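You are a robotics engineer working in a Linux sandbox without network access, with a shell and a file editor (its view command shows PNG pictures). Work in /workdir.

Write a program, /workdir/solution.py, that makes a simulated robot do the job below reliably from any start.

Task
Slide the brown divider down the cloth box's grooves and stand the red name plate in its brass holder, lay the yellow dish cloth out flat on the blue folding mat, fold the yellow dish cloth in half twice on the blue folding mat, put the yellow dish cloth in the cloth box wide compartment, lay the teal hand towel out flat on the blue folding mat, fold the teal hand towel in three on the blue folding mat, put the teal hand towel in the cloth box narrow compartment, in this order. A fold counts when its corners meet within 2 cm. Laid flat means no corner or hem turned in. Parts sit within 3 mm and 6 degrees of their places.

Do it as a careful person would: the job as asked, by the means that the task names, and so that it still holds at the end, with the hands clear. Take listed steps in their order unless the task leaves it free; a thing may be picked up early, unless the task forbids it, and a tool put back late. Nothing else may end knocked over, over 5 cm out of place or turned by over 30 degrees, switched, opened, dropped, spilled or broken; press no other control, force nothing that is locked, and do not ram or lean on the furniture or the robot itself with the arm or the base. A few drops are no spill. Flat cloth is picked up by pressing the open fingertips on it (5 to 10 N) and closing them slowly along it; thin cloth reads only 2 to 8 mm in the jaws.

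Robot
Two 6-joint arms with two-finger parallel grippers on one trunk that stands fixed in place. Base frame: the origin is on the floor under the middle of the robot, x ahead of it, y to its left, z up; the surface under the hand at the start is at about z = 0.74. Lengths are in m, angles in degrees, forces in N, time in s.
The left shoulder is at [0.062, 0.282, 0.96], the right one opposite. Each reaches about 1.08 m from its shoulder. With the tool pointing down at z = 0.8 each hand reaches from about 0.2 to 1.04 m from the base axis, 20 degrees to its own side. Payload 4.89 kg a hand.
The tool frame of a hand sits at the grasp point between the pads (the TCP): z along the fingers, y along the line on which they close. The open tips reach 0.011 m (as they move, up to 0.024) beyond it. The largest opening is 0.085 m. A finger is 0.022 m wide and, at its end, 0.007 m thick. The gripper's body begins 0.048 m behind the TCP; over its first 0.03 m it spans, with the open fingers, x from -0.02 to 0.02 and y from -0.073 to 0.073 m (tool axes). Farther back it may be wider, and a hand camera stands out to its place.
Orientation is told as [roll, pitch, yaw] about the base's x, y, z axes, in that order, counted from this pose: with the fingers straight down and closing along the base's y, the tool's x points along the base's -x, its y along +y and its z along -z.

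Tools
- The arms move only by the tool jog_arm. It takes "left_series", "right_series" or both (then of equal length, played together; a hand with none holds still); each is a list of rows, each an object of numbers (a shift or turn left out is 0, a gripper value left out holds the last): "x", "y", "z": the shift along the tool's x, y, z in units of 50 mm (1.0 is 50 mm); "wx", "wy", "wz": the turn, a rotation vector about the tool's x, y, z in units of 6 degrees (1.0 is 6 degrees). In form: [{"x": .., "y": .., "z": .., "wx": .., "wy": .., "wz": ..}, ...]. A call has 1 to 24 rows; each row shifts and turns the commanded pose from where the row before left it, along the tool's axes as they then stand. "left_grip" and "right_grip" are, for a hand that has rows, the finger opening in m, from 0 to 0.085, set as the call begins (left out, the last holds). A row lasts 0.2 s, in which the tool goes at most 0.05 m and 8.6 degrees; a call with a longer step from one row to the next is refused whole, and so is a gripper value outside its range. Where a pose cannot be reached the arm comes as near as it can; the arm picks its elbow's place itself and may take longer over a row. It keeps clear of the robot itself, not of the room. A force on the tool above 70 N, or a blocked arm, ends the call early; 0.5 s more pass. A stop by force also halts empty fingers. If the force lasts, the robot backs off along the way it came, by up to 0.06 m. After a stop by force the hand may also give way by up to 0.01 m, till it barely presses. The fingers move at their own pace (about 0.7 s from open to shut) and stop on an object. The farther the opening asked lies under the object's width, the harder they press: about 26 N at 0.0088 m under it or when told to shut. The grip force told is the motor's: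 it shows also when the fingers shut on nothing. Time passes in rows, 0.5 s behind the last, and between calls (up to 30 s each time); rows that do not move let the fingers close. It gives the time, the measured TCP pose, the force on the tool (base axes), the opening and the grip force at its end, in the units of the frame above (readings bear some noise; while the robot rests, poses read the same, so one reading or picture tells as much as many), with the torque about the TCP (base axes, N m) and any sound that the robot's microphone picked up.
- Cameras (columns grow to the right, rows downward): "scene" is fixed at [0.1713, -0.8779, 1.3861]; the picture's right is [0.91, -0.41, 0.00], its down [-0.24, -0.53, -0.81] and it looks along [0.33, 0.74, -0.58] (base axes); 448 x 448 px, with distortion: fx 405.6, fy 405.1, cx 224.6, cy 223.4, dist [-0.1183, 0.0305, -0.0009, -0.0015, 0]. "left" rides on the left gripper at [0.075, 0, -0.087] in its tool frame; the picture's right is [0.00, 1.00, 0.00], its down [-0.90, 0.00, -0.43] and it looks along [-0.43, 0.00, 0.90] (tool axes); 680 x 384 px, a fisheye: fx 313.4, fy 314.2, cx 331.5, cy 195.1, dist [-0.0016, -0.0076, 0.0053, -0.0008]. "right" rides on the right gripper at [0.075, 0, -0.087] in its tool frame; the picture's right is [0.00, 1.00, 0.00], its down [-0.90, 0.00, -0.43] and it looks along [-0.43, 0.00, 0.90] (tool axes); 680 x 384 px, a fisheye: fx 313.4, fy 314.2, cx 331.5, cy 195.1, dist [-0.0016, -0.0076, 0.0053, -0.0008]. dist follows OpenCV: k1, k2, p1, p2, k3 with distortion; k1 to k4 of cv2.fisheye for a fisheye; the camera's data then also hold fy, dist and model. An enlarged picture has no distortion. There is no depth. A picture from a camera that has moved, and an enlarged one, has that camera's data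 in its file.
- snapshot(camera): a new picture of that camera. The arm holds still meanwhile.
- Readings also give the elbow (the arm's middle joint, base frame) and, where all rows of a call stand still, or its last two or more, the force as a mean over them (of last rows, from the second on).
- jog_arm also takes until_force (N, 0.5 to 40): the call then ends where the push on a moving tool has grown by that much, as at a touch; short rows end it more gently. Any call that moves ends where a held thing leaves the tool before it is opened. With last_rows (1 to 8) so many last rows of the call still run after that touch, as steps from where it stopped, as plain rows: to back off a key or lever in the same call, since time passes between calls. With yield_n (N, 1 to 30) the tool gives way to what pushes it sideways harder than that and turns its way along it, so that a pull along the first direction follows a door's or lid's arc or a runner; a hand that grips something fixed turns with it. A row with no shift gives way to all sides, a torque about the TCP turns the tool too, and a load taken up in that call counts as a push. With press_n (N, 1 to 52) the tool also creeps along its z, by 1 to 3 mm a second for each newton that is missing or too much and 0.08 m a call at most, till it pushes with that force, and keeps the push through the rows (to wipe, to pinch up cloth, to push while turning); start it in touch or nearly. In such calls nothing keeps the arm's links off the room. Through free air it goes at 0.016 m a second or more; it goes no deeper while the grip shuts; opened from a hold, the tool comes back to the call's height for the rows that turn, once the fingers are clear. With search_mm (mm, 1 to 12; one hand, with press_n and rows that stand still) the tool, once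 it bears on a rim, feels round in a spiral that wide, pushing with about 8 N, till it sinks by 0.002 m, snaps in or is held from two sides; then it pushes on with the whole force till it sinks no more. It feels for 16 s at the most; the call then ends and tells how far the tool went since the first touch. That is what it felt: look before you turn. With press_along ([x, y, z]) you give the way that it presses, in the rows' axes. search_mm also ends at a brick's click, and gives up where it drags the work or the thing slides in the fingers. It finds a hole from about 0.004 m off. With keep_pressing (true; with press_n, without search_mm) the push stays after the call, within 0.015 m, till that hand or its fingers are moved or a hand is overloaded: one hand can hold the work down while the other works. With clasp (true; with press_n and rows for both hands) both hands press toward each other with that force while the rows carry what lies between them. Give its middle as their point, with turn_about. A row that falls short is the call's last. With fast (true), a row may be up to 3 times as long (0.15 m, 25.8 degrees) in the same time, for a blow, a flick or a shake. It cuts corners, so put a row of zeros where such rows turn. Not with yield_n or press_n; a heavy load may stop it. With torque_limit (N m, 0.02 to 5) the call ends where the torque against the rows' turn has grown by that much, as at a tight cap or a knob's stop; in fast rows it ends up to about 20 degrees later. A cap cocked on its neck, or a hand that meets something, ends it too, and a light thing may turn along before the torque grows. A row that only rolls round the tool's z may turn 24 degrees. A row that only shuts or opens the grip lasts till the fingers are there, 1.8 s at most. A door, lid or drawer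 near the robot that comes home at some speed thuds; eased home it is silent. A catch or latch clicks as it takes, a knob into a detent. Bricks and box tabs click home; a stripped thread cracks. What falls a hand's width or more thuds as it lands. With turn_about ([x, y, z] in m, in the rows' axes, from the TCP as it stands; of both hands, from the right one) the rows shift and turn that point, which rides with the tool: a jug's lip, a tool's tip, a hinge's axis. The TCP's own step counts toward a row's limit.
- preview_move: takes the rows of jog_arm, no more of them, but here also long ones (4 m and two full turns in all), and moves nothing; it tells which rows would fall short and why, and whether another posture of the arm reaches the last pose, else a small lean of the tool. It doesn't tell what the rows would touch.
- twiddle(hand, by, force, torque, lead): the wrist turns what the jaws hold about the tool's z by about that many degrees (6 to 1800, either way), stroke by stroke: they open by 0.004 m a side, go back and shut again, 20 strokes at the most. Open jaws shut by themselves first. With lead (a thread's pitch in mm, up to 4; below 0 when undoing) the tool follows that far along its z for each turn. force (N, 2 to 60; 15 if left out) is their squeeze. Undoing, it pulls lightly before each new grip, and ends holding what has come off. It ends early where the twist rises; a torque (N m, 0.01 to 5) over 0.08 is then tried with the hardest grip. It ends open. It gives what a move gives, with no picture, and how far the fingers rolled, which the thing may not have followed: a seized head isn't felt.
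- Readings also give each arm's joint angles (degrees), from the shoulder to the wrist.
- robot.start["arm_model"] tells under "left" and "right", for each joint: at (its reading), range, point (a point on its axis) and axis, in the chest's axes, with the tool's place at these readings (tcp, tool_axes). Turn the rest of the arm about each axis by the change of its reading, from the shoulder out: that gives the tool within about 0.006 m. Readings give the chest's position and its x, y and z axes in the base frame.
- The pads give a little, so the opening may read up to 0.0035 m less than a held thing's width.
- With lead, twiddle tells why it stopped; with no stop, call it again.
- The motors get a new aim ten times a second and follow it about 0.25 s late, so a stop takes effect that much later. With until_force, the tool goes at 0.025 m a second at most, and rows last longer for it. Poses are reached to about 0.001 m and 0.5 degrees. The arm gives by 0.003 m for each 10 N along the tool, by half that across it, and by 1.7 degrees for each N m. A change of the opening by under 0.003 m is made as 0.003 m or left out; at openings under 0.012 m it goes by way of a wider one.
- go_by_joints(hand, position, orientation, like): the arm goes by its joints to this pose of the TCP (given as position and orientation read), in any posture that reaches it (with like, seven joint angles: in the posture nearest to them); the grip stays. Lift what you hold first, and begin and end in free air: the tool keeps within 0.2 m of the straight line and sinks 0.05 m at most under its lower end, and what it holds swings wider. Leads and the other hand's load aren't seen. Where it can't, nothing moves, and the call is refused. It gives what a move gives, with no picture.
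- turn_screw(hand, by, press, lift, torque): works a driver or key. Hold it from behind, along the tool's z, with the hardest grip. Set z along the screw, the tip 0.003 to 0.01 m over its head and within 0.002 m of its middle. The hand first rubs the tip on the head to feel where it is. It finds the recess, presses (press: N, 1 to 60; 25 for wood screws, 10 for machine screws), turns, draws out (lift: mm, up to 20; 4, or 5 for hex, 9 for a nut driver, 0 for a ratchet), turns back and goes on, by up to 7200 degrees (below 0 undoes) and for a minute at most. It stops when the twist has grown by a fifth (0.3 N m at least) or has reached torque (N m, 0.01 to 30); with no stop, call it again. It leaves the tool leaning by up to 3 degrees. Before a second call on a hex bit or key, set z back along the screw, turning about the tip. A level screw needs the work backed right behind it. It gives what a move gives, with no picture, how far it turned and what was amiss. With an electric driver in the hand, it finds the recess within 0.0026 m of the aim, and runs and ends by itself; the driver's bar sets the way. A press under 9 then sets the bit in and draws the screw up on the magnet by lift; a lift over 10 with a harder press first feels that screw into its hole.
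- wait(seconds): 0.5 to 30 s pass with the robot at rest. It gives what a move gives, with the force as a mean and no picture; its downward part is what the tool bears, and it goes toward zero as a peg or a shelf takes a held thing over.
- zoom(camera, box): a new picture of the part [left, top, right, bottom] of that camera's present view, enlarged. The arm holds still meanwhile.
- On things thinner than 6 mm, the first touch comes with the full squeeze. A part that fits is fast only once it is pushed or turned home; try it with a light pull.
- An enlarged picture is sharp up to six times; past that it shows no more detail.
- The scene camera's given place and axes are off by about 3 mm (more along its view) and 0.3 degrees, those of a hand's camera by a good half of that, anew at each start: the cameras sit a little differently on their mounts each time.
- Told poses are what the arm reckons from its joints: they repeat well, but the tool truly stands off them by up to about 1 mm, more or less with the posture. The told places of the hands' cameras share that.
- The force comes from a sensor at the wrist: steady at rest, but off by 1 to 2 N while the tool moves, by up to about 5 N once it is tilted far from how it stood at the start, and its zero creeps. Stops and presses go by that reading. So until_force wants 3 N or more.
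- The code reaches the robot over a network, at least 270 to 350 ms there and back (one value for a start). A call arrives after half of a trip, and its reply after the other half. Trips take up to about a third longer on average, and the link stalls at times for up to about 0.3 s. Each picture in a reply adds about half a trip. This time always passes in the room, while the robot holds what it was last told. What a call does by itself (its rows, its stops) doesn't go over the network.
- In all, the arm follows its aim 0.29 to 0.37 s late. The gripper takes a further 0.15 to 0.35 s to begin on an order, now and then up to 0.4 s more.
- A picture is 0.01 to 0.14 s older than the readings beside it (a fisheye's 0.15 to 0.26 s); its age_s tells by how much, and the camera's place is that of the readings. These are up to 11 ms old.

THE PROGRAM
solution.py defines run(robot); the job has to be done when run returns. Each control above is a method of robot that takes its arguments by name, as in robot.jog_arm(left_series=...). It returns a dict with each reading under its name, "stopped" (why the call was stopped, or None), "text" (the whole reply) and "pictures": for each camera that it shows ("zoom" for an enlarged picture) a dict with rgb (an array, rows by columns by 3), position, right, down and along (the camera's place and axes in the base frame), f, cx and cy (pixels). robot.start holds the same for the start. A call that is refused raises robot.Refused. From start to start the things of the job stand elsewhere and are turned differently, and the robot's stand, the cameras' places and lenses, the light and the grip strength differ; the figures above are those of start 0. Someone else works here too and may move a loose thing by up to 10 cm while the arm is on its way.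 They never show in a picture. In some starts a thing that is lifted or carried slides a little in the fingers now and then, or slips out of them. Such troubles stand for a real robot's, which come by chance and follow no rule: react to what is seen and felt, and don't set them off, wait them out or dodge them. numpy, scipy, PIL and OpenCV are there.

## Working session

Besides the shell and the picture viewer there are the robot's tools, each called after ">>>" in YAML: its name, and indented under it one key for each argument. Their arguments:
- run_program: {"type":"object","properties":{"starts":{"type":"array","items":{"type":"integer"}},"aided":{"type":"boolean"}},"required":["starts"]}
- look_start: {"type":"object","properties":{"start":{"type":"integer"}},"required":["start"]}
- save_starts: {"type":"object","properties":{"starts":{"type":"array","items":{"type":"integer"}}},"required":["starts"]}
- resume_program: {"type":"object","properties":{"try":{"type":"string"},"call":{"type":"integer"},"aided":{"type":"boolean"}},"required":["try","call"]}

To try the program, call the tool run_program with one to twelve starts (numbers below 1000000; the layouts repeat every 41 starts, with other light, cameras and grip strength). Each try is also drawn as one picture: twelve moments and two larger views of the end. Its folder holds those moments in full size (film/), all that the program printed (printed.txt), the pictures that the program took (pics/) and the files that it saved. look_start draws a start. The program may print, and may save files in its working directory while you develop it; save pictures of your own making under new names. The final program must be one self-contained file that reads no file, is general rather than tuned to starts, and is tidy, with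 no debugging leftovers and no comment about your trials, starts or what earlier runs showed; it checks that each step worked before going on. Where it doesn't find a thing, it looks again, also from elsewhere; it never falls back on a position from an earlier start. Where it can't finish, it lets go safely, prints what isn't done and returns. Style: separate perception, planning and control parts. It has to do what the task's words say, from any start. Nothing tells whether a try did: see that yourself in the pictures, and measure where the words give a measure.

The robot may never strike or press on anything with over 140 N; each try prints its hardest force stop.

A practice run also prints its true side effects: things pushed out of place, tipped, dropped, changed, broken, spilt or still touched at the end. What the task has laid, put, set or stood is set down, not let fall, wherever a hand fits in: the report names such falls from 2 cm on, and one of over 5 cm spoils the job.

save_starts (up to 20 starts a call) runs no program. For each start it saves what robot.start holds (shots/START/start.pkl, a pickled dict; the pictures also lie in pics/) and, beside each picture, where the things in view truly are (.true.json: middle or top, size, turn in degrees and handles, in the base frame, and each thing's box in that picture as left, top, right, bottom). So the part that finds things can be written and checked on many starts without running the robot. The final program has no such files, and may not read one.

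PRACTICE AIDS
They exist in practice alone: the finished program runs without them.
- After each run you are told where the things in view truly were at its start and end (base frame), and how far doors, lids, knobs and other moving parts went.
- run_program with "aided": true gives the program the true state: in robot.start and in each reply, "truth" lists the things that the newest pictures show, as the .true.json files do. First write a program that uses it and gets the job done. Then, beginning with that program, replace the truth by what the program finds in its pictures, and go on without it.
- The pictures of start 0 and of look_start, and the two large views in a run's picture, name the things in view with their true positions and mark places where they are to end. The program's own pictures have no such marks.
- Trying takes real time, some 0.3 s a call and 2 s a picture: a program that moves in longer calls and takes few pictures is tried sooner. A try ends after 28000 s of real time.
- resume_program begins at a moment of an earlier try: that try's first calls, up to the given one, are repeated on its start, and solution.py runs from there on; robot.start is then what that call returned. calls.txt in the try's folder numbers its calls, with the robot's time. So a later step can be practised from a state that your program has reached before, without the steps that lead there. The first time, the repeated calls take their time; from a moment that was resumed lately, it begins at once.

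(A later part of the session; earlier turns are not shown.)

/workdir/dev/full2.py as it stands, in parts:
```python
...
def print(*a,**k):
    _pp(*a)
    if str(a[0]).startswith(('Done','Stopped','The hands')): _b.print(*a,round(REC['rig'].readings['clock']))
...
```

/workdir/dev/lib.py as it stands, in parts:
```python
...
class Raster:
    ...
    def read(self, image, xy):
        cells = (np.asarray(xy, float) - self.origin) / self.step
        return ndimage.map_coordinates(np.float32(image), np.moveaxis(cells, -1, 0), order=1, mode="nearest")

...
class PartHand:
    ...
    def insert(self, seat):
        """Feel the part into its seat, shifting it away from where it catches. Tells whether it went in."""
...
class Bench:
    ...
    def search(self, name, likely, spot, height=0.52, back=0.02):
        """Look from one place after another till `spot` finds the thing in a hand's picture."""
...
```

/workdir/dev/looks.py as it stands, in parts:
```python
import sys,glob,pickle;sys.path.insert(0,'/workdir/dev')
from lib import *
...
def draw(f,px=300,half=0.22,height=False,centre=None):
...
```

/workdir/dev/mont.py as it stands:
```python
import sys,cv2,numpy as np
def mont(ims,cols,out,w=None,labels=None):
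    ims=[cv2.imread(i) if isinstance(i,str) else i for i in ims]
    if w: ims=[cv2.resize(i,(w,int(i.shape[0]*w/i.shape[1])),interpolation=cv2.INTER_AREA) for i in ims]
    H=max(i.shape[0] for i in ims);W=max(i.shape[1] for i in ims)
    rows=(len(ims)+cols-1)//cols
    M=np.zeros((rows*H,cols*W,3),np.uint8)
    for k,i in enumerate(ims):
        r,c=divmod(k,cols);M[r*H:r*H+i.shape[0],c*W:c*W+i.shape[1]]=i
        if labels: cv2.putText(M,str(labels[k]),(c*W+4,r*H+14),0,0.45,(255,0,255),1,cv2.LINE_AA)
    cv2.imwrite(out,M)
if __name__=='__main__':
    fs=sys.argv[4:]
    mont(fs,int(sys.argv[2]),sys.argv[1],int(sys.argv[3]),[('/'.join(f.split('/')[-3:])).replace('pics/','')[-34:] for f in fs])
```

View /tmp/m.png

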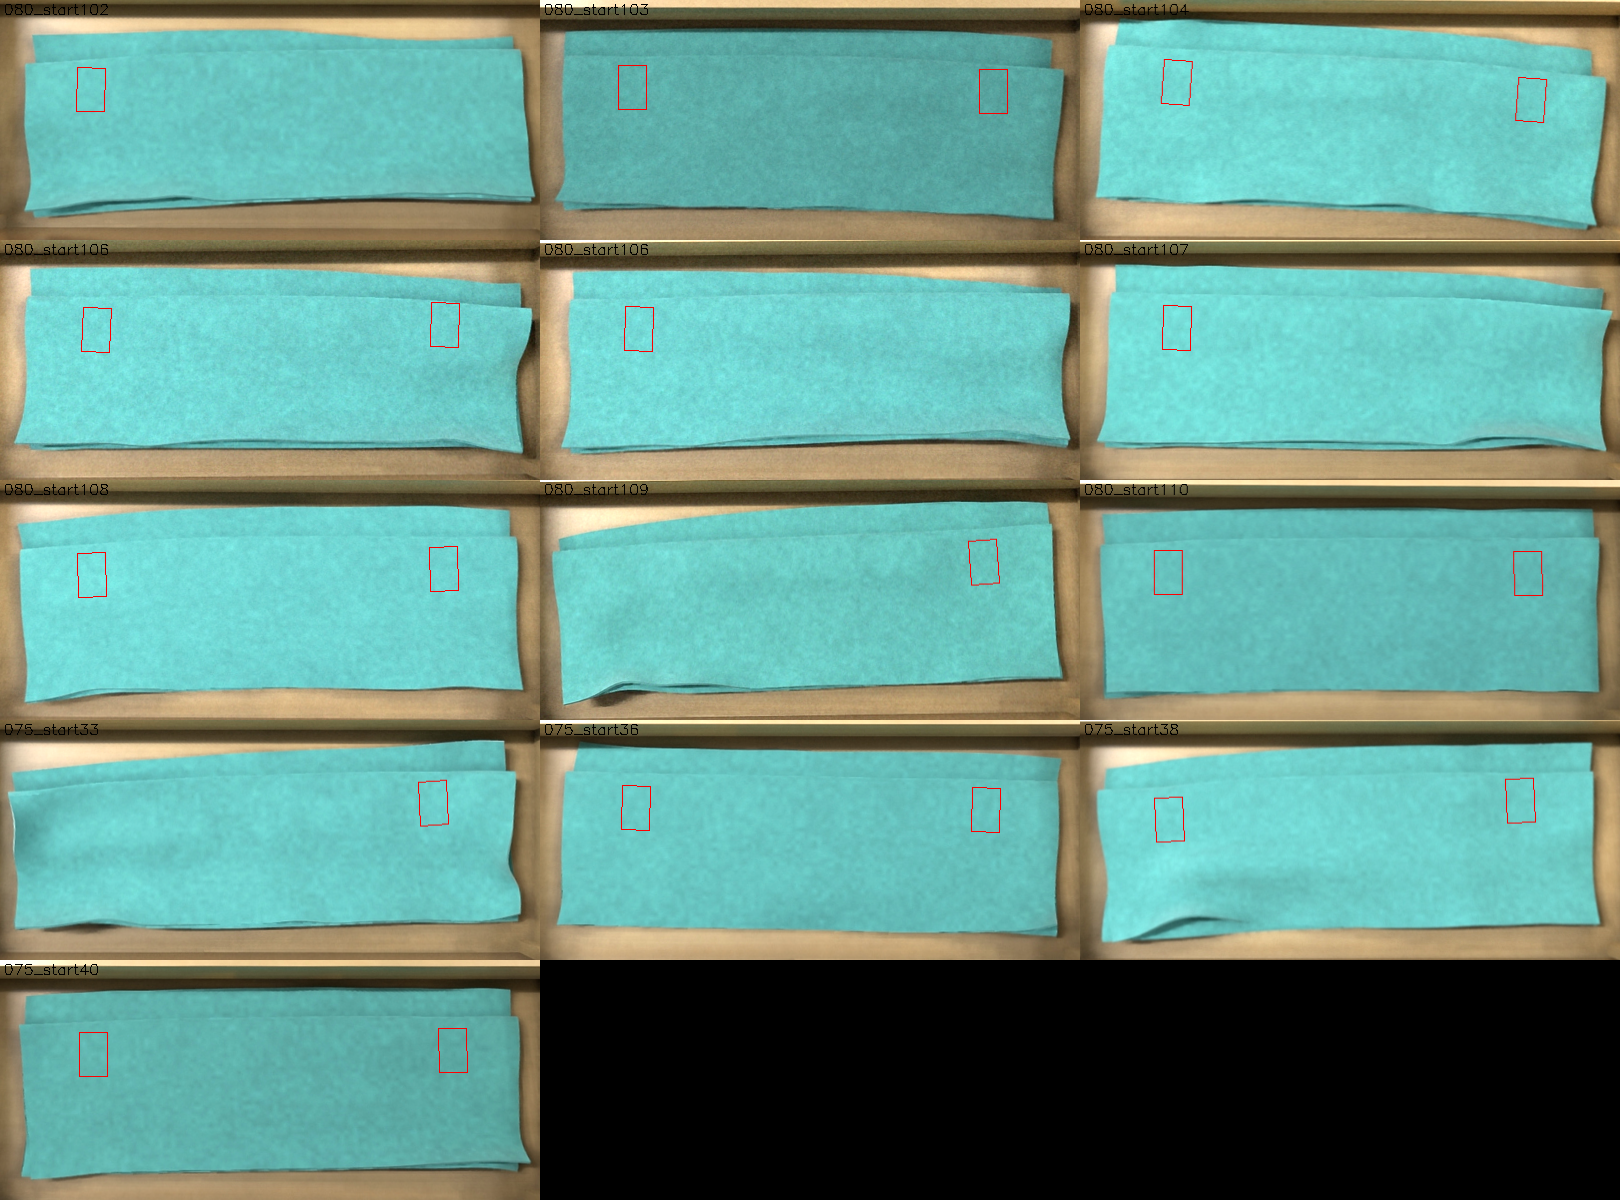

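```bash
cd /workdir && for s in 107 108 103 110 104 102; do echo == $s; n=$(grep -n "NOTE FIX" runs/080_start$s/log.txt | tail -1 | cut -d: -f1); sed -n "$((n-16)),$((n+7))p" runs/080_start$s/log.txt | python3 -c "
import sys,re
for l in sys.stdin:
    m=re.match(r'  #(\d+) jog (\d+) rows real ([\d.]+) clock ([\d.]+) (\{.*?\})',l)
    if m: print(m[1],m[2]+'r',m[3],m[4],m[5][:50],*['%s z%.3f o%.1f'%(h,float(z),1000*float(o)) for h,z,o in re.findall(r\"\('(\w)', \[.*?, .*?, (.*?)\], .*?, \[.*?\], \[.*?\], ([\d.]+)\",l)])
"; done
```

```text
== 107
660 2r 17.5 1449.1 {'right_grip': 0.012999999999999998, 'left_grip':  l z0.744 o14.0 r z0.744 o14.4
661 1r 50.2 1455.1 {'right_grip': 0.0, 'left_grip': 0.0} l z0.745 o4.8 r z0.744 o3.6
662 7r 15.4 1457.6 {} l z0.864 o2.7 r z0.865 o3.2
663 24r 47.1 1464.4 {} l z0.795 o2.7 r z0.795 o3.2
664 3r 11.9 1466.1 {} l z0.758 o2.7 r z0.756 o3.2
665 1r 11.1 1467.7 {'right_grip': 0.0162, 'left_grip': 0.0157} l z0.756 o15.9 r z0.756 o16.4
666 3r 10.0 1469.4 {'right_grip': 0.026, 'left_grip': 0.026} l z0.786 o26.0 r z0.786 o26.4
667 15r 7.5 1474.4 {} l z0.997 o26.0 r z1.139 o26.4
669 1r 3.5 1477.2 {} l z1.000 o26.0 r z1.119 o26.4
671 3r 4.3 1479.8 {} l z1.000 o26.0 r z1.138 o26.4
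673 6r 4.6 1482.8 {} l z1.000 o26.0 r z0.898 o26.4
675 2r 5.2 1485.8 {} l z1.000 o26.0 r z0.900 o26.4
677 2r 1.8 1488.0 {} l z1.000 o26.0 r z0.911 o26.4
679 6r 3.1 1491.5 {'left_grip': 0.0, 'right_grip': 0.0} l z1.001 o0.0 r z0.756 o0.0
680 5r 2.2 1493.6 {'press_n': 3.5} r z0.752 o0.0
681 3r 1.3 1495.2 {'press_n': 3.5} r z0.749 o0.0
682 3r 1.3 1496.9 {'press_n': 3.5} r z0.748 o0.0
683 3r 1.7 1498.6 {'press_n': 3.5} r z0.747 o0.0
684 5r 3.9 1499.8 {'press_n': 3.5} r z0.749 o0.0
685 3r 14.6 1501.5 {} r z0.777 o0.0
== 108
350 2r 11.0 688.6 {'right_grip': 0.012999999999999998, 'left_grip':  l z0.745 o12.4 r z0.744 o13.3
351 1r 42.6 694.7 {'right_grip': 0.0, 'left_grip': 0.0} l z0.745 o4.3 r z0.745 o2.8
352 7r 20.0 698.0 {} l z0.866 o2.8 r z0.863 o2.8
353 24r 34.2 703.8 {} l z0.795 o2.8 r z0.794 o2.8
354 3r 11.6 705.4 {} l z0.756 o2.8 r z0.757 o2.8
355 1r 11.7 707.2 {'right_grip': 0.015799999999999998, 'left_grip':  l z0.756 o15.5 r z0.756 o15.5
356 3r 8.4 708.9 {'right_grip': 0.026, 'left_grip': 0.026} l z0.785 o25.7 r z0.787 o25.7
357 15r 4.8 713.1 {} l z0.999 o25.7 r z1.139 o25.7
359 1r 1.6 714.9 {} l z1.001 o25.7 r z1.119 o25.7
361 3r 2.1 717.1 {} l z1.000 o25.7 r z1.138 o25.7
363 6r 3.0 719.9 {} l z1.000 o25.7 r z0.898 o25.7
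365 2r 1.8 721.9 {} l z1.001 o25.7 r z0.901 o25.7
367 2r 1.9 724.0 {} l z1.000 o25.7 r z0.910 o25.7
369 16r 6.1 729.3 {'left_grip': 0.0, 'right_grip': 0.0} l z0.757 o0.0 r z0.757 o0.0
370 5r 2.8 731.3 {'press_n': 3.5} l z0.751 o0.0 r z0.751 o0.0
371 3r 2.0 732.9 {'press_n': 3.5} l z0.747 o0.0 r z0.747 o0.0
372 3r 2.9 734.5 {'press_n': 3.5} l z0.746 o0.0 r z0.746 o0.0
373 5r 8.9 735.8 {'press_n': 3.5} l z0.750 o0.0 r z0.748 o0.0
374 4r 12.5 737.6 {} l z0.778 o0.0 r z0.778 o0.0
375 15r 12.1 739.5 {} l z0.878 o0.0 r z0.884 o0.0
== 103
459 2r 8.8 885.5 {'right_grip': 0.012999999999999998, 'left_grip':  l z0.744 o13.2 r z0.745 o13.2
460 1r 51.3 891.4 {'right_grip': 0.0, 'left_grip': 0.0} l z0.744 o7.6 r z0.745 o3.2
461 7r 15.3 893.7 {} l z0.865 o3.6 r z0.864 o2.7
462 24r 39.0 900.3 {} l z0.794 o3.6 r z0.798 o2.7
463 3r 12.9 901.9 {} l z0.756 o4.0 r z0.755 o2.7
464 1r 7.8 903.4 {'right_grip': 0.0157, 'left_grip': 0.017} l z0.756 o16.8 r z0.755 o15.9
465 3r 7.3 905.0 {'right_grip': 0.026, 'left_grip': 0.026} l z0.786 o26.0 r z0.786 o26.0
466 15r 6.2 909.8 {} l z1.002 o26.0 r z1.139 o26.0
468 1r 2.2 912.4 {} l z1.000 o26.0 r z1.119 o26.0
470 3r 1.9 914.5 {} l z1.000 o26.0 r z1.139 o26.0
472 6r 2.1 917.2 {} l z1.000 o26.0 r z0.898 o26.0
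474 2r 1.5 919.0 {} l z1.000 o26.0 r z0.902 o26.0
476 2r 1.5 920.9 {} l z1.000 o26.0 r z0.910 o26.0
478 16r 6.1 926.1 {'left_grip': 0.0, 'right_grip': 0.0} l z0.754 o0.0 r z0.756 o0.0
479 5r 6.9 928.0 {'press_n': 3.5} l z0.749 o0.0 r z0.751 o0.0
480 3r 9.3 929.5 {'press_n': 3.5} l z0.749 o0.0 r z0.749 o0.0
481 4r 11.0 931.2 {'press_n': 3.5} l z0.749 o0.0 r z0.749 o0.0
482 3r 6.7 932.8 {} l z0.778 o0.0 r z0.779 o0.0
483 15r 5.2 936.9 {} l z1.001 o0.0 r z1.138 o0.0
485 6r 3.5 939.8 {} l z1.000 o0.0 r z0.897 o0.0
== 110
531 2r 15.3 1011.6 {'right_grip': 0.012999999999999998, 'left_grip':  l z0.745 o11.6 r z0.744 o13.2
532 1r 25.7 1014.2 {'right_grip': 0.0, 'left_grip': 0.0} l z0.744 o3.2 r z0.744 o6.8
533 7r 19.1 1016.6 {} l z0.865 o2.7 r z0.865 o3.2
534 24r 35.0 1022.4 {} l z0.795 o2.7 r z0.795 o3.2
535 3r 12.9 1023.9 {} l z0.756 o2.7 r z0.756 o3.2
536 1r 11.1 1025.7 {'right_grip': 0.0162, 'left_grip': 0.0157} l z0.756 o15.9 r z0.756 o16.4
537 3r 8.4 1027.2 {'right_grip': 0.026, 'left_grip': 0.026} l z0.785 o26.0 r z0.786 o26.4
538 15r 6.7 1032.0 {} l z1.000 o26.0 r z1.139 o26.4
540 1r 2.9 1034.6 {} l z1.000 o26.0 r z1.119 o26.0
542 3r 1.7 1036.8 {} l z1.000 o26.0 r z1.139 o26.4
544 6r 2.7 1039.6 {} l z1.000 o26.0 r z0.899 o26.0
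546 2r 2.2 1041.5 {} l z1.000 o26.0 r z0.900 o26.4
548 2r 1.7 1043.5 {} l z1.000 o26.0 r z0.910 o26.0
550 16r 7.3 1048.7 {'left_grip': 0.0, 'right_grip': 0.0} l z0.754 o0.0 r z0.757 o0.0
551 5r 8.0 1050.6 {'press_n': 3.5} l z0.749 o0.0 r z0.751 o0.0
552 3r 9.4 1052.2 {'press_n': 3.5} l z0.749 o0.0 r z0.749 o0.0
553 3r 9.8 1053.7 {'press_n': 3.5} l z0.749 o0.0 r z0.749 o0.0
554 5r 14.8 1055.7 {'press_n': 3.5} l z0.749 o0.0 r z0.749 o0.0
555 3r 7.6 1057.2 {} l z0.778 o0.0 r z0.779 o0.0
556 15r 6.5 1062.0 {} l z0.998 o0.0 r z1.139 o0.0
== 104
526 2r 14.2 1020.6 {'right_grip': 0.012999999999999998, 'left_grip':  l z0.745 o12.3 r z0.744 o14.0
527 1r 20.2 1022.8 {'right_grip': 0.0, 'left_grip': 0.0} l z0.746 o3.1 r z0.745 o2.8
528 7r 19.8 1025.2 {} l z0.866 o2.8 r z0.866 o2.8
529 24r 37.7 1031.0 {} l z0.794 o2.8 r z0.794 o2.8
530 3r 13.7 1032.7 {} l z0.758 o2.8 r z0.756 o2.8
531 1r 17.2 1035.2 {'right_grip': 0.015799999999999998, 'left_grip':  l z0.759 o16.0 r z0.756 o16.0
532 3r 8.1 1036.8 {'right_grip': 0.026, 'left_grip': 0.026} l z0.783 o26.0 r z0.786 o26.0
533 15r 6.6 1041.0 {} l z0.998 o26.0 r z1.139 o26.0
535 1r 2.0 1042.9 {} l z1.000 o26.0 r z1.119 o26.0
537 3r 2.1 1045.2 {} l z1.000 o26.0 r z1.138 o26.0
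539 6r 2.7 1048.1 {} l z0.999 o26.0 r z0.897 o26.0
541 2r 1.7 1050.1 {} l z0.999 o26.0 r z0.902 o26.0
543 2r 1.8 1052.2 {} l z1.000 o26.0 r z0.910 o26.0
545 16r 7.5 1057.5 {'left_grip': 0.0, 'right_grip': 0.0} l z0.757 o0.0 r z0.756 o0.0
546 5r 4.2 1059.5 {'press_n': 3.5} l z0.750 o0.0 r z0.753 o0.0
547 3r 8.7 1061.2 {'press_n': 3.5} l z0.749 o0.0 r z0.752 o0.0
548 3r 9.5 1062.8 {'press_n': 3.5} l z0.749 o0.0 r z0.749 o0.0
549 3r 9.5 1064.4 {'press_n': 3.5} l z0.749 o0.0 r z0.749 o0.0
550 5r 15.5 1066.5 {'press_n': 3.5} l z0.749 o0.0 r z0.749 o0.0
551 3r 9.1 1068.1 {} l z0.778 o0.0 r z0.779 o0.0
== 102
634 1r 22.3 1287.7 {'right_grip': 0.012999999999999998, 'left_grip':  l z0.744 o12.6 r z0.744 o12.9
635 1r 58.3 1293.7 {'right_grip': 0.0, 'left_grip': 0.0} l z0.745 o7.0 r z0.744 o6.3
636 7r 17.5 1296.0 {} l z0.863 o3.0 r z0.863 o3.0
637 24r 40.4 1302.7 {} l z0.794 o3.0 r z0.796 o3.0
638 3r 12.0 1304.3 {} l z0.757 o3.0 r z0.757 o3.0
639 1r 12.9 1306.3 {'right_grip': 0.016, 'left_grip': 0.016} l z0.756 o15.9 r z0.757 o15.9
640 3r 8.5 1307.9 {'right_grip': 0.026, 'left_grip': 0.026} l z0.787 o25.9 r z0.785 o25.9
641 15r 8.6 1312.8 {} l z0.999 o25.9 r z1.140 o25.9
643 1r 2.7 1315.5 {} l z1.000 o25.9 r z1.119 o25.9
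645 3r 2.7 1318.0 {} l z1.000 o25.9 r z1.138 o25.9
647 6r 2.9 1320.7 {} l z1.000 o25.9 r z0.898 o25.9
649 2r 2.1 1322.7 {} l z1.000 o25.9 r z0.900 o25.9
651 2r 2.1 1324.7 {} l z1.000 o25.9 r z0.911 o25.9
653 6r 3.8 1328.1 {'left_grip': 0.0, 'right_grip': 0.0} l z1.000 o0.0 r z0.756 o0.0
654 5r 5.1 1330.1 {'press_n': 3.5} r z0.750 o0.0
655 3r 9.2 1331.7 {'press_n': 3.5} r z0.749 o0.0
656 4r 9.7 1333.4 {'press_n': 3.5} r z0.749 o0.0
657 3r 7.2 1335.0 {} r z0.778 o0.0
658 9r 5.0 1337.8 {} l z1.000 o0.0 r z1.139 o0.0
660 6r 4.1 1340.6 {} l z1.000 o0.0 r z0.897 o0.0
```

```bash
cd /workdir && cat > dev/lk.py <<'EOF'
# lk.py COLS PX HALF run:look,look ...
import sys;sys.path.insert(0,'/workdir/dev')
from looks import *
from multiprocessing import Pool
cols,px,half=int(sys.argv[1]),int(sys.argv[2]),float(sys.argv[3]) or None
fs=[]
for a in sys.argv[4:]:
    r,ls=a.split(':');fs+=[glob.glob('runs/%s/look_%02d.pkl'%(r.replace('_','_start'),int(k)))[0] for k in ls.split(',')]
def d(f): return draw(f,px,half)
with Pool(2) as p: ims=p.map(d,fs)
while len(ims)%cols: ims.append(ims[0]*0)
mont(ims,cols,'/tmp/m.png')
EOF
time python3 dev/lk.py 6 330 0.17 080_100:2,3,5 080_101:5,6,7 080_102:4,5,6 080_106:5,6,7 080_107:3,4,5 080_111:2,3,4 080_100:12,13,14 080_106:12,13,14 080_107:11,12,13 080_111:19,20,21
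```

```text
real	0m18.980s
user	0m31.192s
sys	0m2.326s
```

View /tmp/m.png

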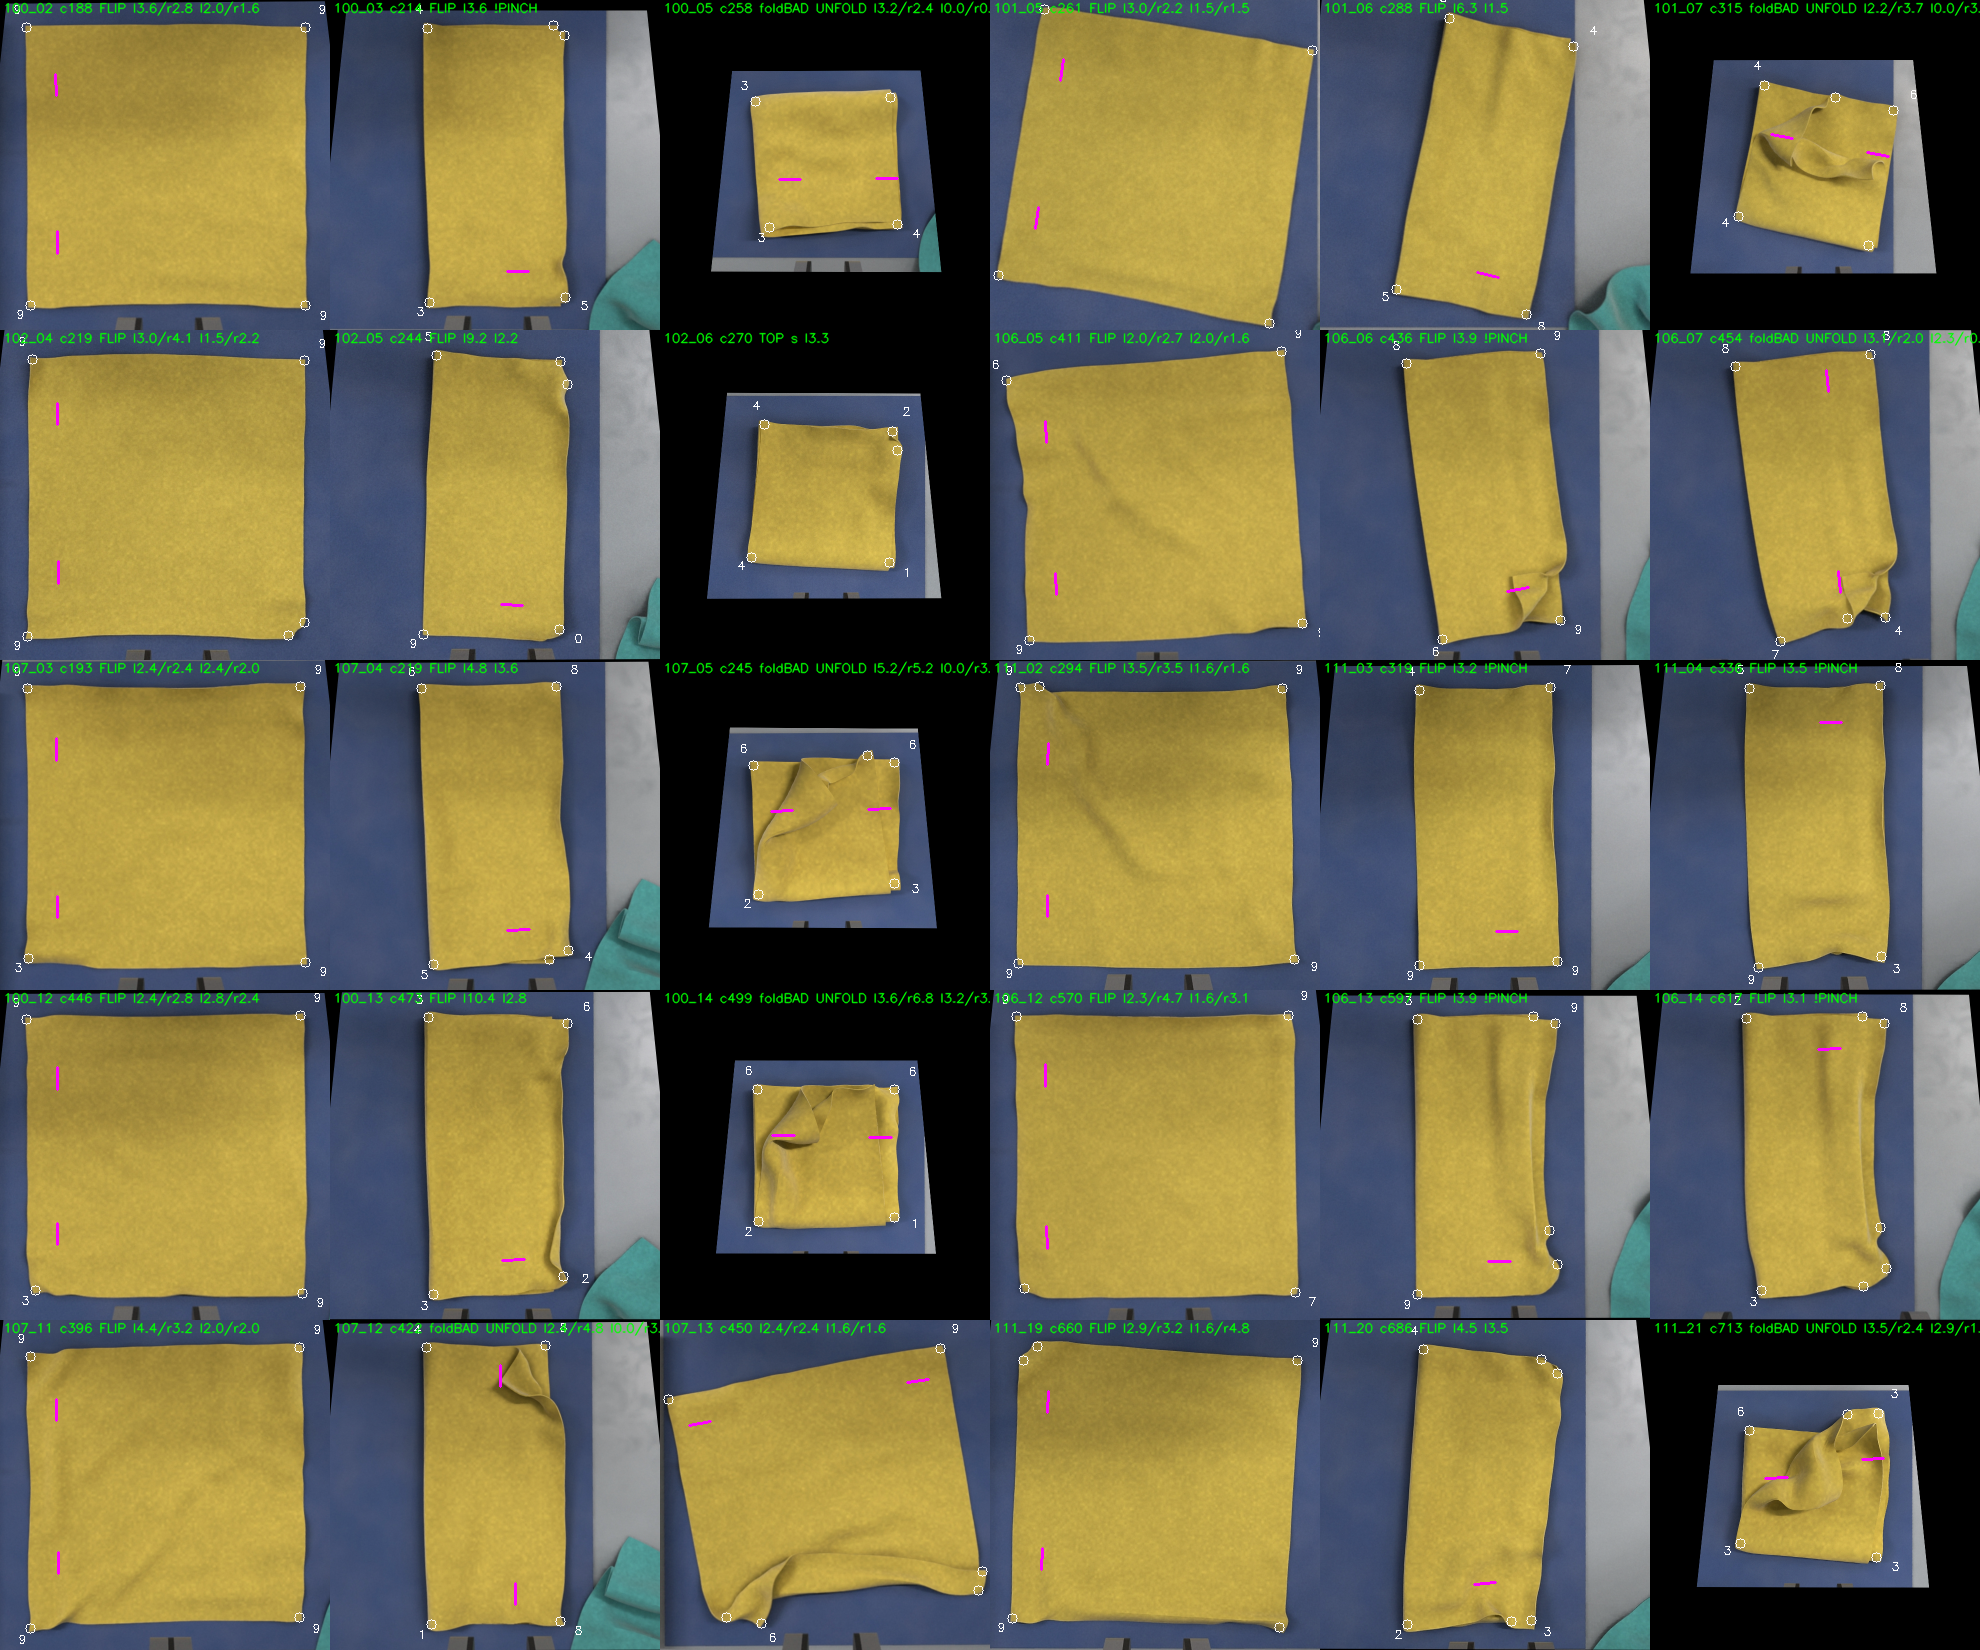

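```bash
cd /workdir && cat > dev/f2l.py <<'EOF'
import sys,re,ast
rows=[]
for p in sys.argv[1:]:
    try: L=open(p+'/log.txt').read().split('\n')
    except Exception: continue
    for i,l in enumerate(L):
        if l.startswith('LOOK'): n=int(l.split()[1]);cl=l.split()[2];ar=float(l.split()[6]);ln=re.search(r'len (\[.*?\])',l)[1]
        if l.startswith('NOTE FLIP') and cl=='y' and ar<.6:
            st=[];after=[];notes=[]
            for m in L[i+1:]:
                if m.startswith(('LOOK','RISE')): break
                if m.startswith('NOTE'): notes.append(m[5:]);continue
                g=re.findall(r"\('(\w)', (\[.*?\]), ([-\d.]+), (\[.*?\]), (\[.*?\]), ([\d.]+)",m)
                if len(g)!=1: continue
                h,t,y,le,f,o=g[0];t,le,f=map(ast.literal_eval,(t,le,f))
                if 'press_n' in m and not notes: st.append((t,le,f,float(o)))
                elif len(notes)==1 and 'grip' not in m.split('(')[0]: after.append('%.1f'%(1000*float(o)))
            if len(st)<5: continue
            s=1 if st[-1][0][0]>st[0][0][0] else -1
            k=next(j for j in range(i,len(L)) if L[j].startswith('LOOK') or j==len(L)-1)
            q=''
            try:
                c=ast.literal_eval(re.search(r'sd \[.*?\] (.*)',L[k])[1])[0];q='Q%.0f'%(1000*max(sum((u-v)**2 for u,v in zip(a,b))**.5 for a in c for b in c))
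            except Exception: q=L[k+1][5:14] if k+1<len(L) else ''
            rows.append((float(after[0]) if after and '!PINCH' not in notes else 0,'%-13s%2d %s %s %s'%(p[5:],n,'near' if s>0 else 'far ',' '.join('%4.1f/%4.1f/%2.0f/%2.0f'%(1000*t[2]-742,-s*le[0],s*f[0],f[2]) for t,le,f,o in st[-5:]),' '.join(notes[:1]+after[:2]+notes[1:]+[q]))))
for r in sorted(rows): print(r[1])
EOF
python3 dev/f2l.py runs/07[5-9]* runs/080*
```

```text
079_start1    7 far  -1.2/ 1.6/-0/ 4 -0.1/ 2.2/-3/ 5  0.6/ 2.5/-4/ 6  1.3/ 3.5/-3/ 6  1.4/ 4.3/-1/ 6 l3.2 !PINCH Q278
079_start17   8 far  -1.5/ 2.0/-0/ 5 -0.1/ 2.4/-2/ 1  0.7/ 2.8/-3/ 4  1.4/ 3.0/-4/ 5  1.8/ 3.9/-4/ 6 l4.4 !PINCH Q284
079_start17   9 near -1.8/ 1.7/ 0/ 4 -0.5/ 1.9/ 0/ 7  0.4/ 2.7/-3/ 7  1.0/ 3.3/-3/ 4  1.1/ 4.2/-4/ 6 r3.1 !PINCH Q272
079_start5    6 far  -1.0/ 1.6/-0/ 4  0.0/ 1.9/-3/ 6  1.2/ 2.7/-6/ 7  1.6/ 3.6/-4/ 6  2.1/ 3.8/-2/ 6 l4.1 !PINCH Q271
079_start8    3 far  -1.0/ 2.0/-0/ 4 -0.1/ 2.1/-1/ 7  1.0/ 2.6/-2/ 6  1.8/ 3.0/-3/ 5  2.0/ 3.9/-3/ 5 l3.6 !PINCH Q270
080_start100  3 far  -1.1/ 1.5/ 0/ 4 -0.3/ 2.0/-2/ 6  1.1/ 2.9/-4/ 6  1.4/ 3.1/-2/ 4  2.1/ 4.1/-2/ 5 l3.6 !PINCH FLIP
080_start106  6 far  -0.6/ 1.7/-0/ 5  0.2/ 2.2/-1/ 5  1.5/ 2.6/-1/ 7  2.1/ 3.4/-3/ 5  2.2/ 3.7/-2/ 6 l3.9 !PINCH foldBAD
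080_start106 13 far  -1.4/ 1.7/-0/ 6 -0.4/ 1.9/-2/ 7  0.8/ 3.0/-2/ 6  1.3/ 3.4/-3/ 4  1.7/ 3.6/-3/ 4 l3.9 !PINCH FLIP
080_start106 14 near -0.8/ 1.5/ 0/ 2 -0.2/ 2.3/-1/ 3  0.8/ 2.8/-4/ 8  1.0/ 3.1/-3/ 7  2.2/ 4.2/ 1/11 l3.1 !PINCH FLIP
080_start106 15 far  -1.4/ 1.8/ 0/ 5 -0.1/ 2.0/-2/ 6  0.6/ 2.7/-2/ 6  1.1/ 3.6/-1/ 7  1.9/ 3.7/-2/ 6 l4.3 !PINCH foldBAD
080_start111  3 far  -1.6/ 1.8/ 0/ 4 -0.6/ 2.2/-2/ 6  0.5/ 2.6/-3/ 6  1.0/ 3.5/-3/ 6  1.5/ 3.7/-3/ 6 l3.2 !PINCH FLIP
080_start111  4 near -1.7/ 1.9/-1/ 5 -0.6/ 2.0/-2/ 7  0.6/ 2.9/-4/ 7  1.1/ 3.3/-3/ 5  2.2/ 3.9/-3/ 8 l3.5 !PINCH foldBAD
075_start30  15 far  -1.1/ 2.1/ 1/ 5 -0.2/ 2.1/-0/ 6  0.5/ 2.9/-3/ 6  1.1/ 3.4/-1/ 6  1.4/ 4.1/-0/ 6 l2.7 2.7 2.7 l3.2 Q32
076_start33   6 far  -1.1/ 1.8/-0/ 4  0.1/ 2.5/ 0/ 5  0.8/ 3.0/-1/ 6  1.4/ 3.4/-3/ 7  1.8/ 3.9/-2/ 5 l3.1 2.7 3.1 l4.3 Q21
076_start35   4 far  -0.9/ 1.9/ 0/ 3  0.3/ 2.4/-0/ 4  1.1/ 3.1/ 1/ 7  1.5/ 3.2/-0/ 6  2.1/ 3.7/-4/ 6 l3.1 2.7 3.1 l1.7 Q46
076_start36   6 far  -1.0/ 2.0/-0/ 4  0.0/ 2.0/-2/ 7  0.7/ 3.1/-0/ 7  1.5/ 3.2/-4/ 5  1.7/ 3.8/-4/ 5 l3.6 2.8 3.2 l1.6 Q45
076_start6    4 far  -1.5/ 2.0/-0/ 5 -0.5/ 2.0/-1/ 6  0.0/ 2.7/-1/ 6  0.7/ 3.5/-2/ 6  1.1/ 4.4/-2/ 4 l3.2 2.9 3.2 l2.3 Q51
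076_start6   11 far  -1.6/ 2.1/ 0/ 5 -0.8/ 1.9/-2/ 5  0.0/ 2.9/-3/ 7  0.5/ 3.4/-4/ 5  1.2/ 4.1/-2/ 7 l3.2 2.9 2.9 l1.6 Q188
080_start101 22 far  -1.4/ 1.8/ 0/ 4 -0.3/ 2.0/-0/ 7  0.4/ 2.6/-3/ 7  1.0/ 3.3/-2/ 5  1.6/ 4.2/-3/ 5 l6.3 3.0 3.0 l3.7 TOP
080_start106 21 far  -1.1/ 1.6/-0/ 4 -0.3/ 2.1/-2/ 6  0.6/ 2.9/-3/ 5  1.1/ 3.1/-2/ 4  1.9/ 3.7/-4/ 5 l8.2 3.1 3.5 l2.3 foldOK
080_start101  6 far  -1.2/ 1.7/-0/ 5 -0.4/ 2.1/-2/ 6  0.4/ 2.6/-3/ 6  1.1/ 3.1/-3/ 6  1.3/ 4.4/ 1/ 8 l6.3 3.3 3.3 l1.5 foldBAD
075_start33   7 far  -1.3/ 1.9/-0/ 4 -0.3/ 2.0/-3/ 7  0.6/ 2.7/-4/ 6  1.1/ 3.8/-3/ 6  1.4/ 4.0/-4/ 6 l3.9 3.5 3.5 l2.7 Q38
075_start36   7 far  -0.9/ 1.8/-1/ 4 -0.1/ 2.3/-4/ 4  0.9/ 2.9/-2/ 8  0.9/ 3.5/-3/ 6  1.5/ 3.9/-4/ 5 l4.0 3.6 3.6 l2.4 Q28
080_start107  4 far  -1.4/ 1.7/-0/ 5  0.0/ 2.0/-2/ 6  0.6/ 2.8/ 1/ 8  1.2/ 3.5/-1/ 6  1.8/ 3.5/-2/ 4 l4.8 3.6 3.6 l3.6 foldBAD
076_start3    3 far  -1.2/ 1.7/-0/ 6 -0.2/ 2.3/-2/ 5  0.6/ 3.1/ 1/ 6  0.9/ 3.5/-0/ 7  1.3/ 3.8/-3/ 5 l6.4 3.9 3.9 l2.5 Q31
079_start2    6 far  -1.4/ 1.5/ 0/ 5 -0.5/ 1.9/-3/ 5  0.4/ 2.9/-4/ 5  1.0/ 3.3/-3/ 6  1.6/ 3.9/-2/ 5 l6.8 4.0 4.3 l4.3 Q17
080_start111 20 far  -1.6/ 1.8/ 1/ 4 -0.2/ 2.3/ 1/ 6  0.5/ 2.6/-2/ 6  1.3/ 3.3/-2/ 6  1.6/ 4.0/ 2/ 6 l4.5 4.0 4.0 l3.5 foldBAD
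079_start16   4 far  -1.3/ 1.8/-0/ 4 -0.3/ 2.2/-3/ 5  0.8/ 2.5/-5/ 6  1.3/ 3.4/-3/ 6  1.7/ 4.1/-1/ 6 l6.7 4.3 4.8 l2.4 Q10
080_start108  4 far  -1.1/ 2.0/ 1/ 4 -0.3/ 2.3/ 0/ 6  0.7/ 2.5/-2/ 7  1.3/ 3.4/-2/ 5  1.9/ 3.9/-2/ 5 l4.7 4.3 4.7 l2.8 foldOK
075_start37   4 far  -0.9/ 1.8/-1/ 5 -0.2/ 2.2/-3/ 6  0.7/ 3.0/-3/ 6  1.6/ 3.7/ 2/ 6  1.6/ 3.6/-3/ 6 l4.8 4.4 4.4 l2.4 Q20
079_start15   6 far  -2.1/ 1.9/ 0/ 6 -1.3/ 1.9/-1/ 5  0.0/ 2.7/-3/ 7  0.5/ 3.5/-3/ 5  0.9/ 3.8/-3/ 5 l6.7 4.5 4.5 l4.5 Q14
075_start31  18 far  -0.2/ 2.0/ 0/ 6  0.7/ 2.2/-4/ 6  1.1/ 2.8/-5/ 6  1.9/ 3.5/-2/ 7  2.1/ 4.0/-3/ 4 l6.1 4.7 5.0 l2.5 Q23
079_start17   3 far  -1.3/ 1.5/ 1/ 4 -0.2/ 2.1/-3/ 5  0.5/ 2.6/-4/ 8  1.1/ 3.4/-3/ 6  1.6/ 3.8/-4/ 7 l4.7 4.7 4.7 l2.9 Q12
075_start37  16 far  -1.1/ 2.0/ 0/ 5  0.1/ 2.3/-1/ 6  0.7/ 2.9/ 1/ 8  1.3/ 3.5/-1/ 6  1.8/ 3.9/-4/ 4 l6.0 4.8 5.2 l3.2 Q10
076_start37   4 far  -0.8/ 2.0/-0/ 4  0.1/ 2.1/-1/ 5  0.8/ 3.0/-2/ 7  1.3/ 3.5/-3/ 4  1.7/ 3.9/-3/ 6 l4.8 4.8 4.8 l2.8 Q15
077_start37   5 far  -1.4/ 1.9/ 0/ 5 -0.6/ 2.3/ 1/ 8  0.5/ 2.6/-3/ 6  1.0/ 3.2/-2/ 5  1.8/ 3.9/-2/ 4 l4.8 4.8 4.8 l2.4 Q9
077_start39   4 far  -0.2/ 1.6/-0/ 3  0.9/ 2.0/-2/ 4  1.7/ 2.7/-5/ 6  2.2/ 3.2/-4/ 7  2.6/ 3.9/-2/ 4 l6.5 4.8 4.8 l2.4 Q13
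077_start63   3 far  -1.4/ 1.8/ 0/ 4 -0.5/ 1.8/-1/ 5  0.5/ 2.8/-4/ 6  1.0/ 3.5/-2/ 7  1.3/ 3.6/-2/ 5 l6.4 4.8 4.8 l2.4 Q14
080_start100  4 near -1.3/ 1.6/-1/ 4  0.0/ 2.4/-2/ 6  1.0/ 2.6/-3/ 6  1.2/ 3.6/-2/ 7  2.1/ 3.9/-3/ 6 l8.8 4.8 4.8 l2.4 foldBAD
077_start35   3 near -1.8/ 1.8/-2/ 9 -0.3/ 2.4/-0/10  0.4/ 2.8/ 0/ 8  1.0/ 3.2/-2/ 6  1.6/ 4.0/-3/ 5 l6.1 5.1 5.1 l2.4 Q23
079_start35   3 far  -1.4/ 1.7/-0/ 4 -0.5/ 2.0/-3/ 7  0.6/ 2.8/-4/ 7  1.0/ 3.3/-2/ 7  1.7/ 4.1/-2/ 7 l6.1 5.1 5.1 l2.4 Q8
079_start20   6 far  -2.1/ 1.9/ 1/ 6 -1.1/ 1.9/-2/ 7  0.3/ 2.9/-2/ 7  0.6/ 3.2/-2/ 5  1.1/ 4.1/-2/ 5 l5.6 5.2 5.2 l2.4 Q13
077_start48   9 far  -2.0/ 1.7/-1/ 5 -0.8/ 2.1/-3/ 7  0.2/ 2.6/-3/ 4  0.5/ 3.4/-1/ 6  1.0/ 4.0/-2/ 7 l6.1 5.3 5.3 l2.3 Q15
079_start12   3 far  -0.5/ 1.7/ 0/ 4  0.4/ 2.0/-2/ 6  1.3/ 2.6/-4/ 7  1.9/ 3.6/-3/ 6  2.4/ 3.8/-4/ 6 l6.3 5.3 5.3 l2.3 Q15
079_start8    8 far  -2.0/ 1.8/-0/ 5 -0.8/ 1.8/-0/ 6  0.2/ 2.7/-1/ 7  0.6/ 3.4/-2/ 7  1.1/ 4.0/-3/ 6 l6.1 5.3 5.3 l2.7 Q20
077_start22   3 far  -1.5/ 1.8/ 1/ 4 -0.3/ 2.3/-2/ 5  0.4/ 2.7/-2/ 7  1.0/ 3.3/-1/ 7  1.4/ 3.5/-4/ 6 l6.0 5.6 5.6 l3.6 Q52
080_start103  8 far  -1.6/ 1.6/-1/ 5 -0.8/ 2.2/-2/ 6  0.1/ 2.6/-4/ 5  0.7/ 3.3/-4/ 6  1.2/ 3.9/-3/ 6 l6.8 5.6 5.6 l2.4 foldOK
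080_start104  3 far  -1.4/ 1.6/-0/ 5 -0.3/ 2.0/-3/ 5  0.6/ 2.5/-4/ 6  1.2/ 3.5/-4/ 5  1.6/ 4.2/-4/ 5 l6.4 5.9 6.4 l2.5 foldOK
076_start19   7 far  -0.6/ 2.0/ 1/ 5  0.3/ 2.1/-1/ 6  0.9/ 2.8/-2/ 5  1.5/ 3.6/-2/ 6  1.8/ 3.8/-2/ 5 l6.0 6.0 6.0 l2.4 Q21
076_start39   4 far   0.2/ 1.5/-1/ 5  1.2/ 2.2/-4/ 6  1.9/ 2.9/-4/ 5  2.4/ 3.8/-2/ 7  2.6/ 4.3/-1/ 6 l6.0 6.0 6.0 l2.4 Q17
077_start36  10 near -1.3/ 1.8/-1/ 6 -0.4/ 1.9/-4/ 9  0.9/ 2.8/-5/ 8  1.3/ 3.4/-1/ 5  2.0/ 4.3/-0/ 5 r6.4 6.0 6.0 r2.0 Q29
079_start16   9 far  -1.2/ 1.8/-0/ 4 -0.2/ 2.0/-1/ 7  0.7/ 2.5/-2/ 6  1.4/ 3.4/-3/ 6  1.8/ 4.0/-4/ 4 l6.5 6.0 6.0 l2.4 Q20
079_start20  11 far  -1.8/ 1.5/-1/ 3 -1.0/ 1.9/-2/ 5  0.3/ 2.9/-4/ 4  0.5/ 3.2/-4/ 5  1.2/ 3.8/-4/ 6 l6.4 6.0 6.0 l2.4 Q15
079_start35  11 far  -1.5/ 1.7/ 1/ 5 -0.3/ 2.2/-2/ 6  0.7/ 2.8/ 2/ 7  1.2/ 3.6/ 1/ 7  1.6/ 3.6/-2/ 5 l6.5 6.1 6.5 l3.1 Q41
075_start40   7 far  -1.0/ 1.9/-0/ 3 -0.1/ 2.6/-2/ 5  0.7/ 2.6/-1/ 6  1.1/ 3.3/-2/ 7  1.5/ 4.1/-2/ 4 l6.7 6.3 6.3 l2.2 Q7
075_start38  13 far  -0.7/ 1.8/-1/ 4  0.3/ 1.9/-2/ 5  1.2/ 3.1/-2/ 7  1.1/ 3.3/-2/ 6  1.7/ 4.5/-1/ 6 l6.9 6.4 6.4 l2.8 Q16
079_start1    8 near -1.6/ 1.9/-2/ 8 -0.1/ 2.4/-2/10  0.8/ 2.7/-4/ 5  1.4/ 3.2/-2/ 5  1.7/ 4.0/-4/ 8 l6.4 6.4 6.4 l2.4 Q32
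077_start48   4 far  -1.9/ 1.7/-0/ 3 -0.9/ 2.3/-2/ 6  0.3/ 2.8/-1/ 6  0.5/ 3.1/-1/ 5  1.2/ 4.0/-4/ 5 l6.5 6.5 6.5 l2.3 Q18
077_start58   3 far  -1.3/ 1.9/-1/ 4 -0.4/ 1.8/-1/ 6  0.6/ 2.8/-2/ 8  1.0/ 3.4/-1/ 5  1.7/ 3.6/-3/ 6 l6.8 6.5 6.8 l2.3 Q14
075_start39  15 far   0.3/ 2.0/-0/ 3  1.1/ 2.0/-1/ 5  1.9/ 2.7/-5/ 7  2.4/ 3.6/-3/ 5  2.6/ 4.2/-1/ 4 l6.8 6.8 6.8 l2.4 Q12
080_start110  8 far  -1.1/ 1.7/-0/ 3  0.2/ 2.4/ 0/ 6  1.0/ 2.9/-0/ 7  1.5/ 2.9/-2/ 6  1.9/ 4.2/-2/ 5 l7.2 6.8 6.8 l2.4 foldOK
079_start5   11 far  -1.0/ 1.9/ 1/ 5  0.1/ 2.1/-0/ 6  1.1/ 2.6/-4/ 8  1.5/ 3.6/-2/ 6  2.0/ 3.9/-2/ 4 l7.9 7.7 7.7 l4.8 Q42
077_start17   3 near -1.7/ 1.9/-0/ 4 -0.8/ 2.1/-2/ 7  0.1/ 2.6/-4/ 7  0.8/ 3.6/-2/ 6  1.4/ 3.8/-4/ 8 r8.8 8.1 8.1 r2.9 Q33
080_start102  5 far  -2.3/ 1.8/-1/ 6 -1.2/ 2.2/-2/ 5 -0.3/ 2.4/-4/ 7  0.4/ 3.6/-4/ 5  0.7/ 4.0/-2/ 7 l9.2 8.5 8.5 l2.2 TOP
080_start109 12 far  -2.0/ 1.8/-0/ 5 -0.8/ 2.3/-0/ 6  0.1/ 2.6/-3/ 5  0.7/ 3.4/-2/ 6  1.3/ 3.7/-3/ 7 l9.5 8.7 8.7 l2.5 TOP
080_start107 15 far  -1.4/ 1.8/ 1/ 5 -0.4/ 2.1/-0/ 7  0.8/ 2.6/-2/ 5  1.2/ 3.4/-2/ 5  1.7/ 3.8/-3/ 6 l8.8 8.8 8.8 l2.7 foldOK
080_start102 16 far  -2.4/ 1.7/-1/ 6 -1.1/ 1.8/-5/ 5 -0.2/ 2.6/-5/ 6  0.2/ 3.6/-4/ 5  0.7/ 4.0/-3/ 6 l9.6 9.2 9.6 l3.3 foldOK
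079_start15  13 far  -2.0/ 1.8/-1/ 5 -0.9/ 2.0/-2/ 8  0.2/ 2.7/-4/ 5  0.5/ 3.4/-3/ 4  1.0/ 3.7/-5/ 6 l9.6 9.6 9.6 l6.7 Q32
080_start100 13 far  -1.0/ 1.6/ 0/ 5 -0.2/ 2.1/-1/ 6  0.9/ 2.6/-1/ 7  1.4/ 3.4/-3/ 6  2.0/ 3.9/-2/ 5 l10.4 10.4 10.4 l2.8 foldBAD
075_start35  17 far  -1.1/ 2.0/-1/ 4  0.0/ 2.3/ 2/ 8  0.6/ 3.0/-2/ 7  1.5/ 3.4/-0/ 7  1.9/ 3.7/-2/ 4 l11.2 10.9 10.9 l2.0 Q195
```

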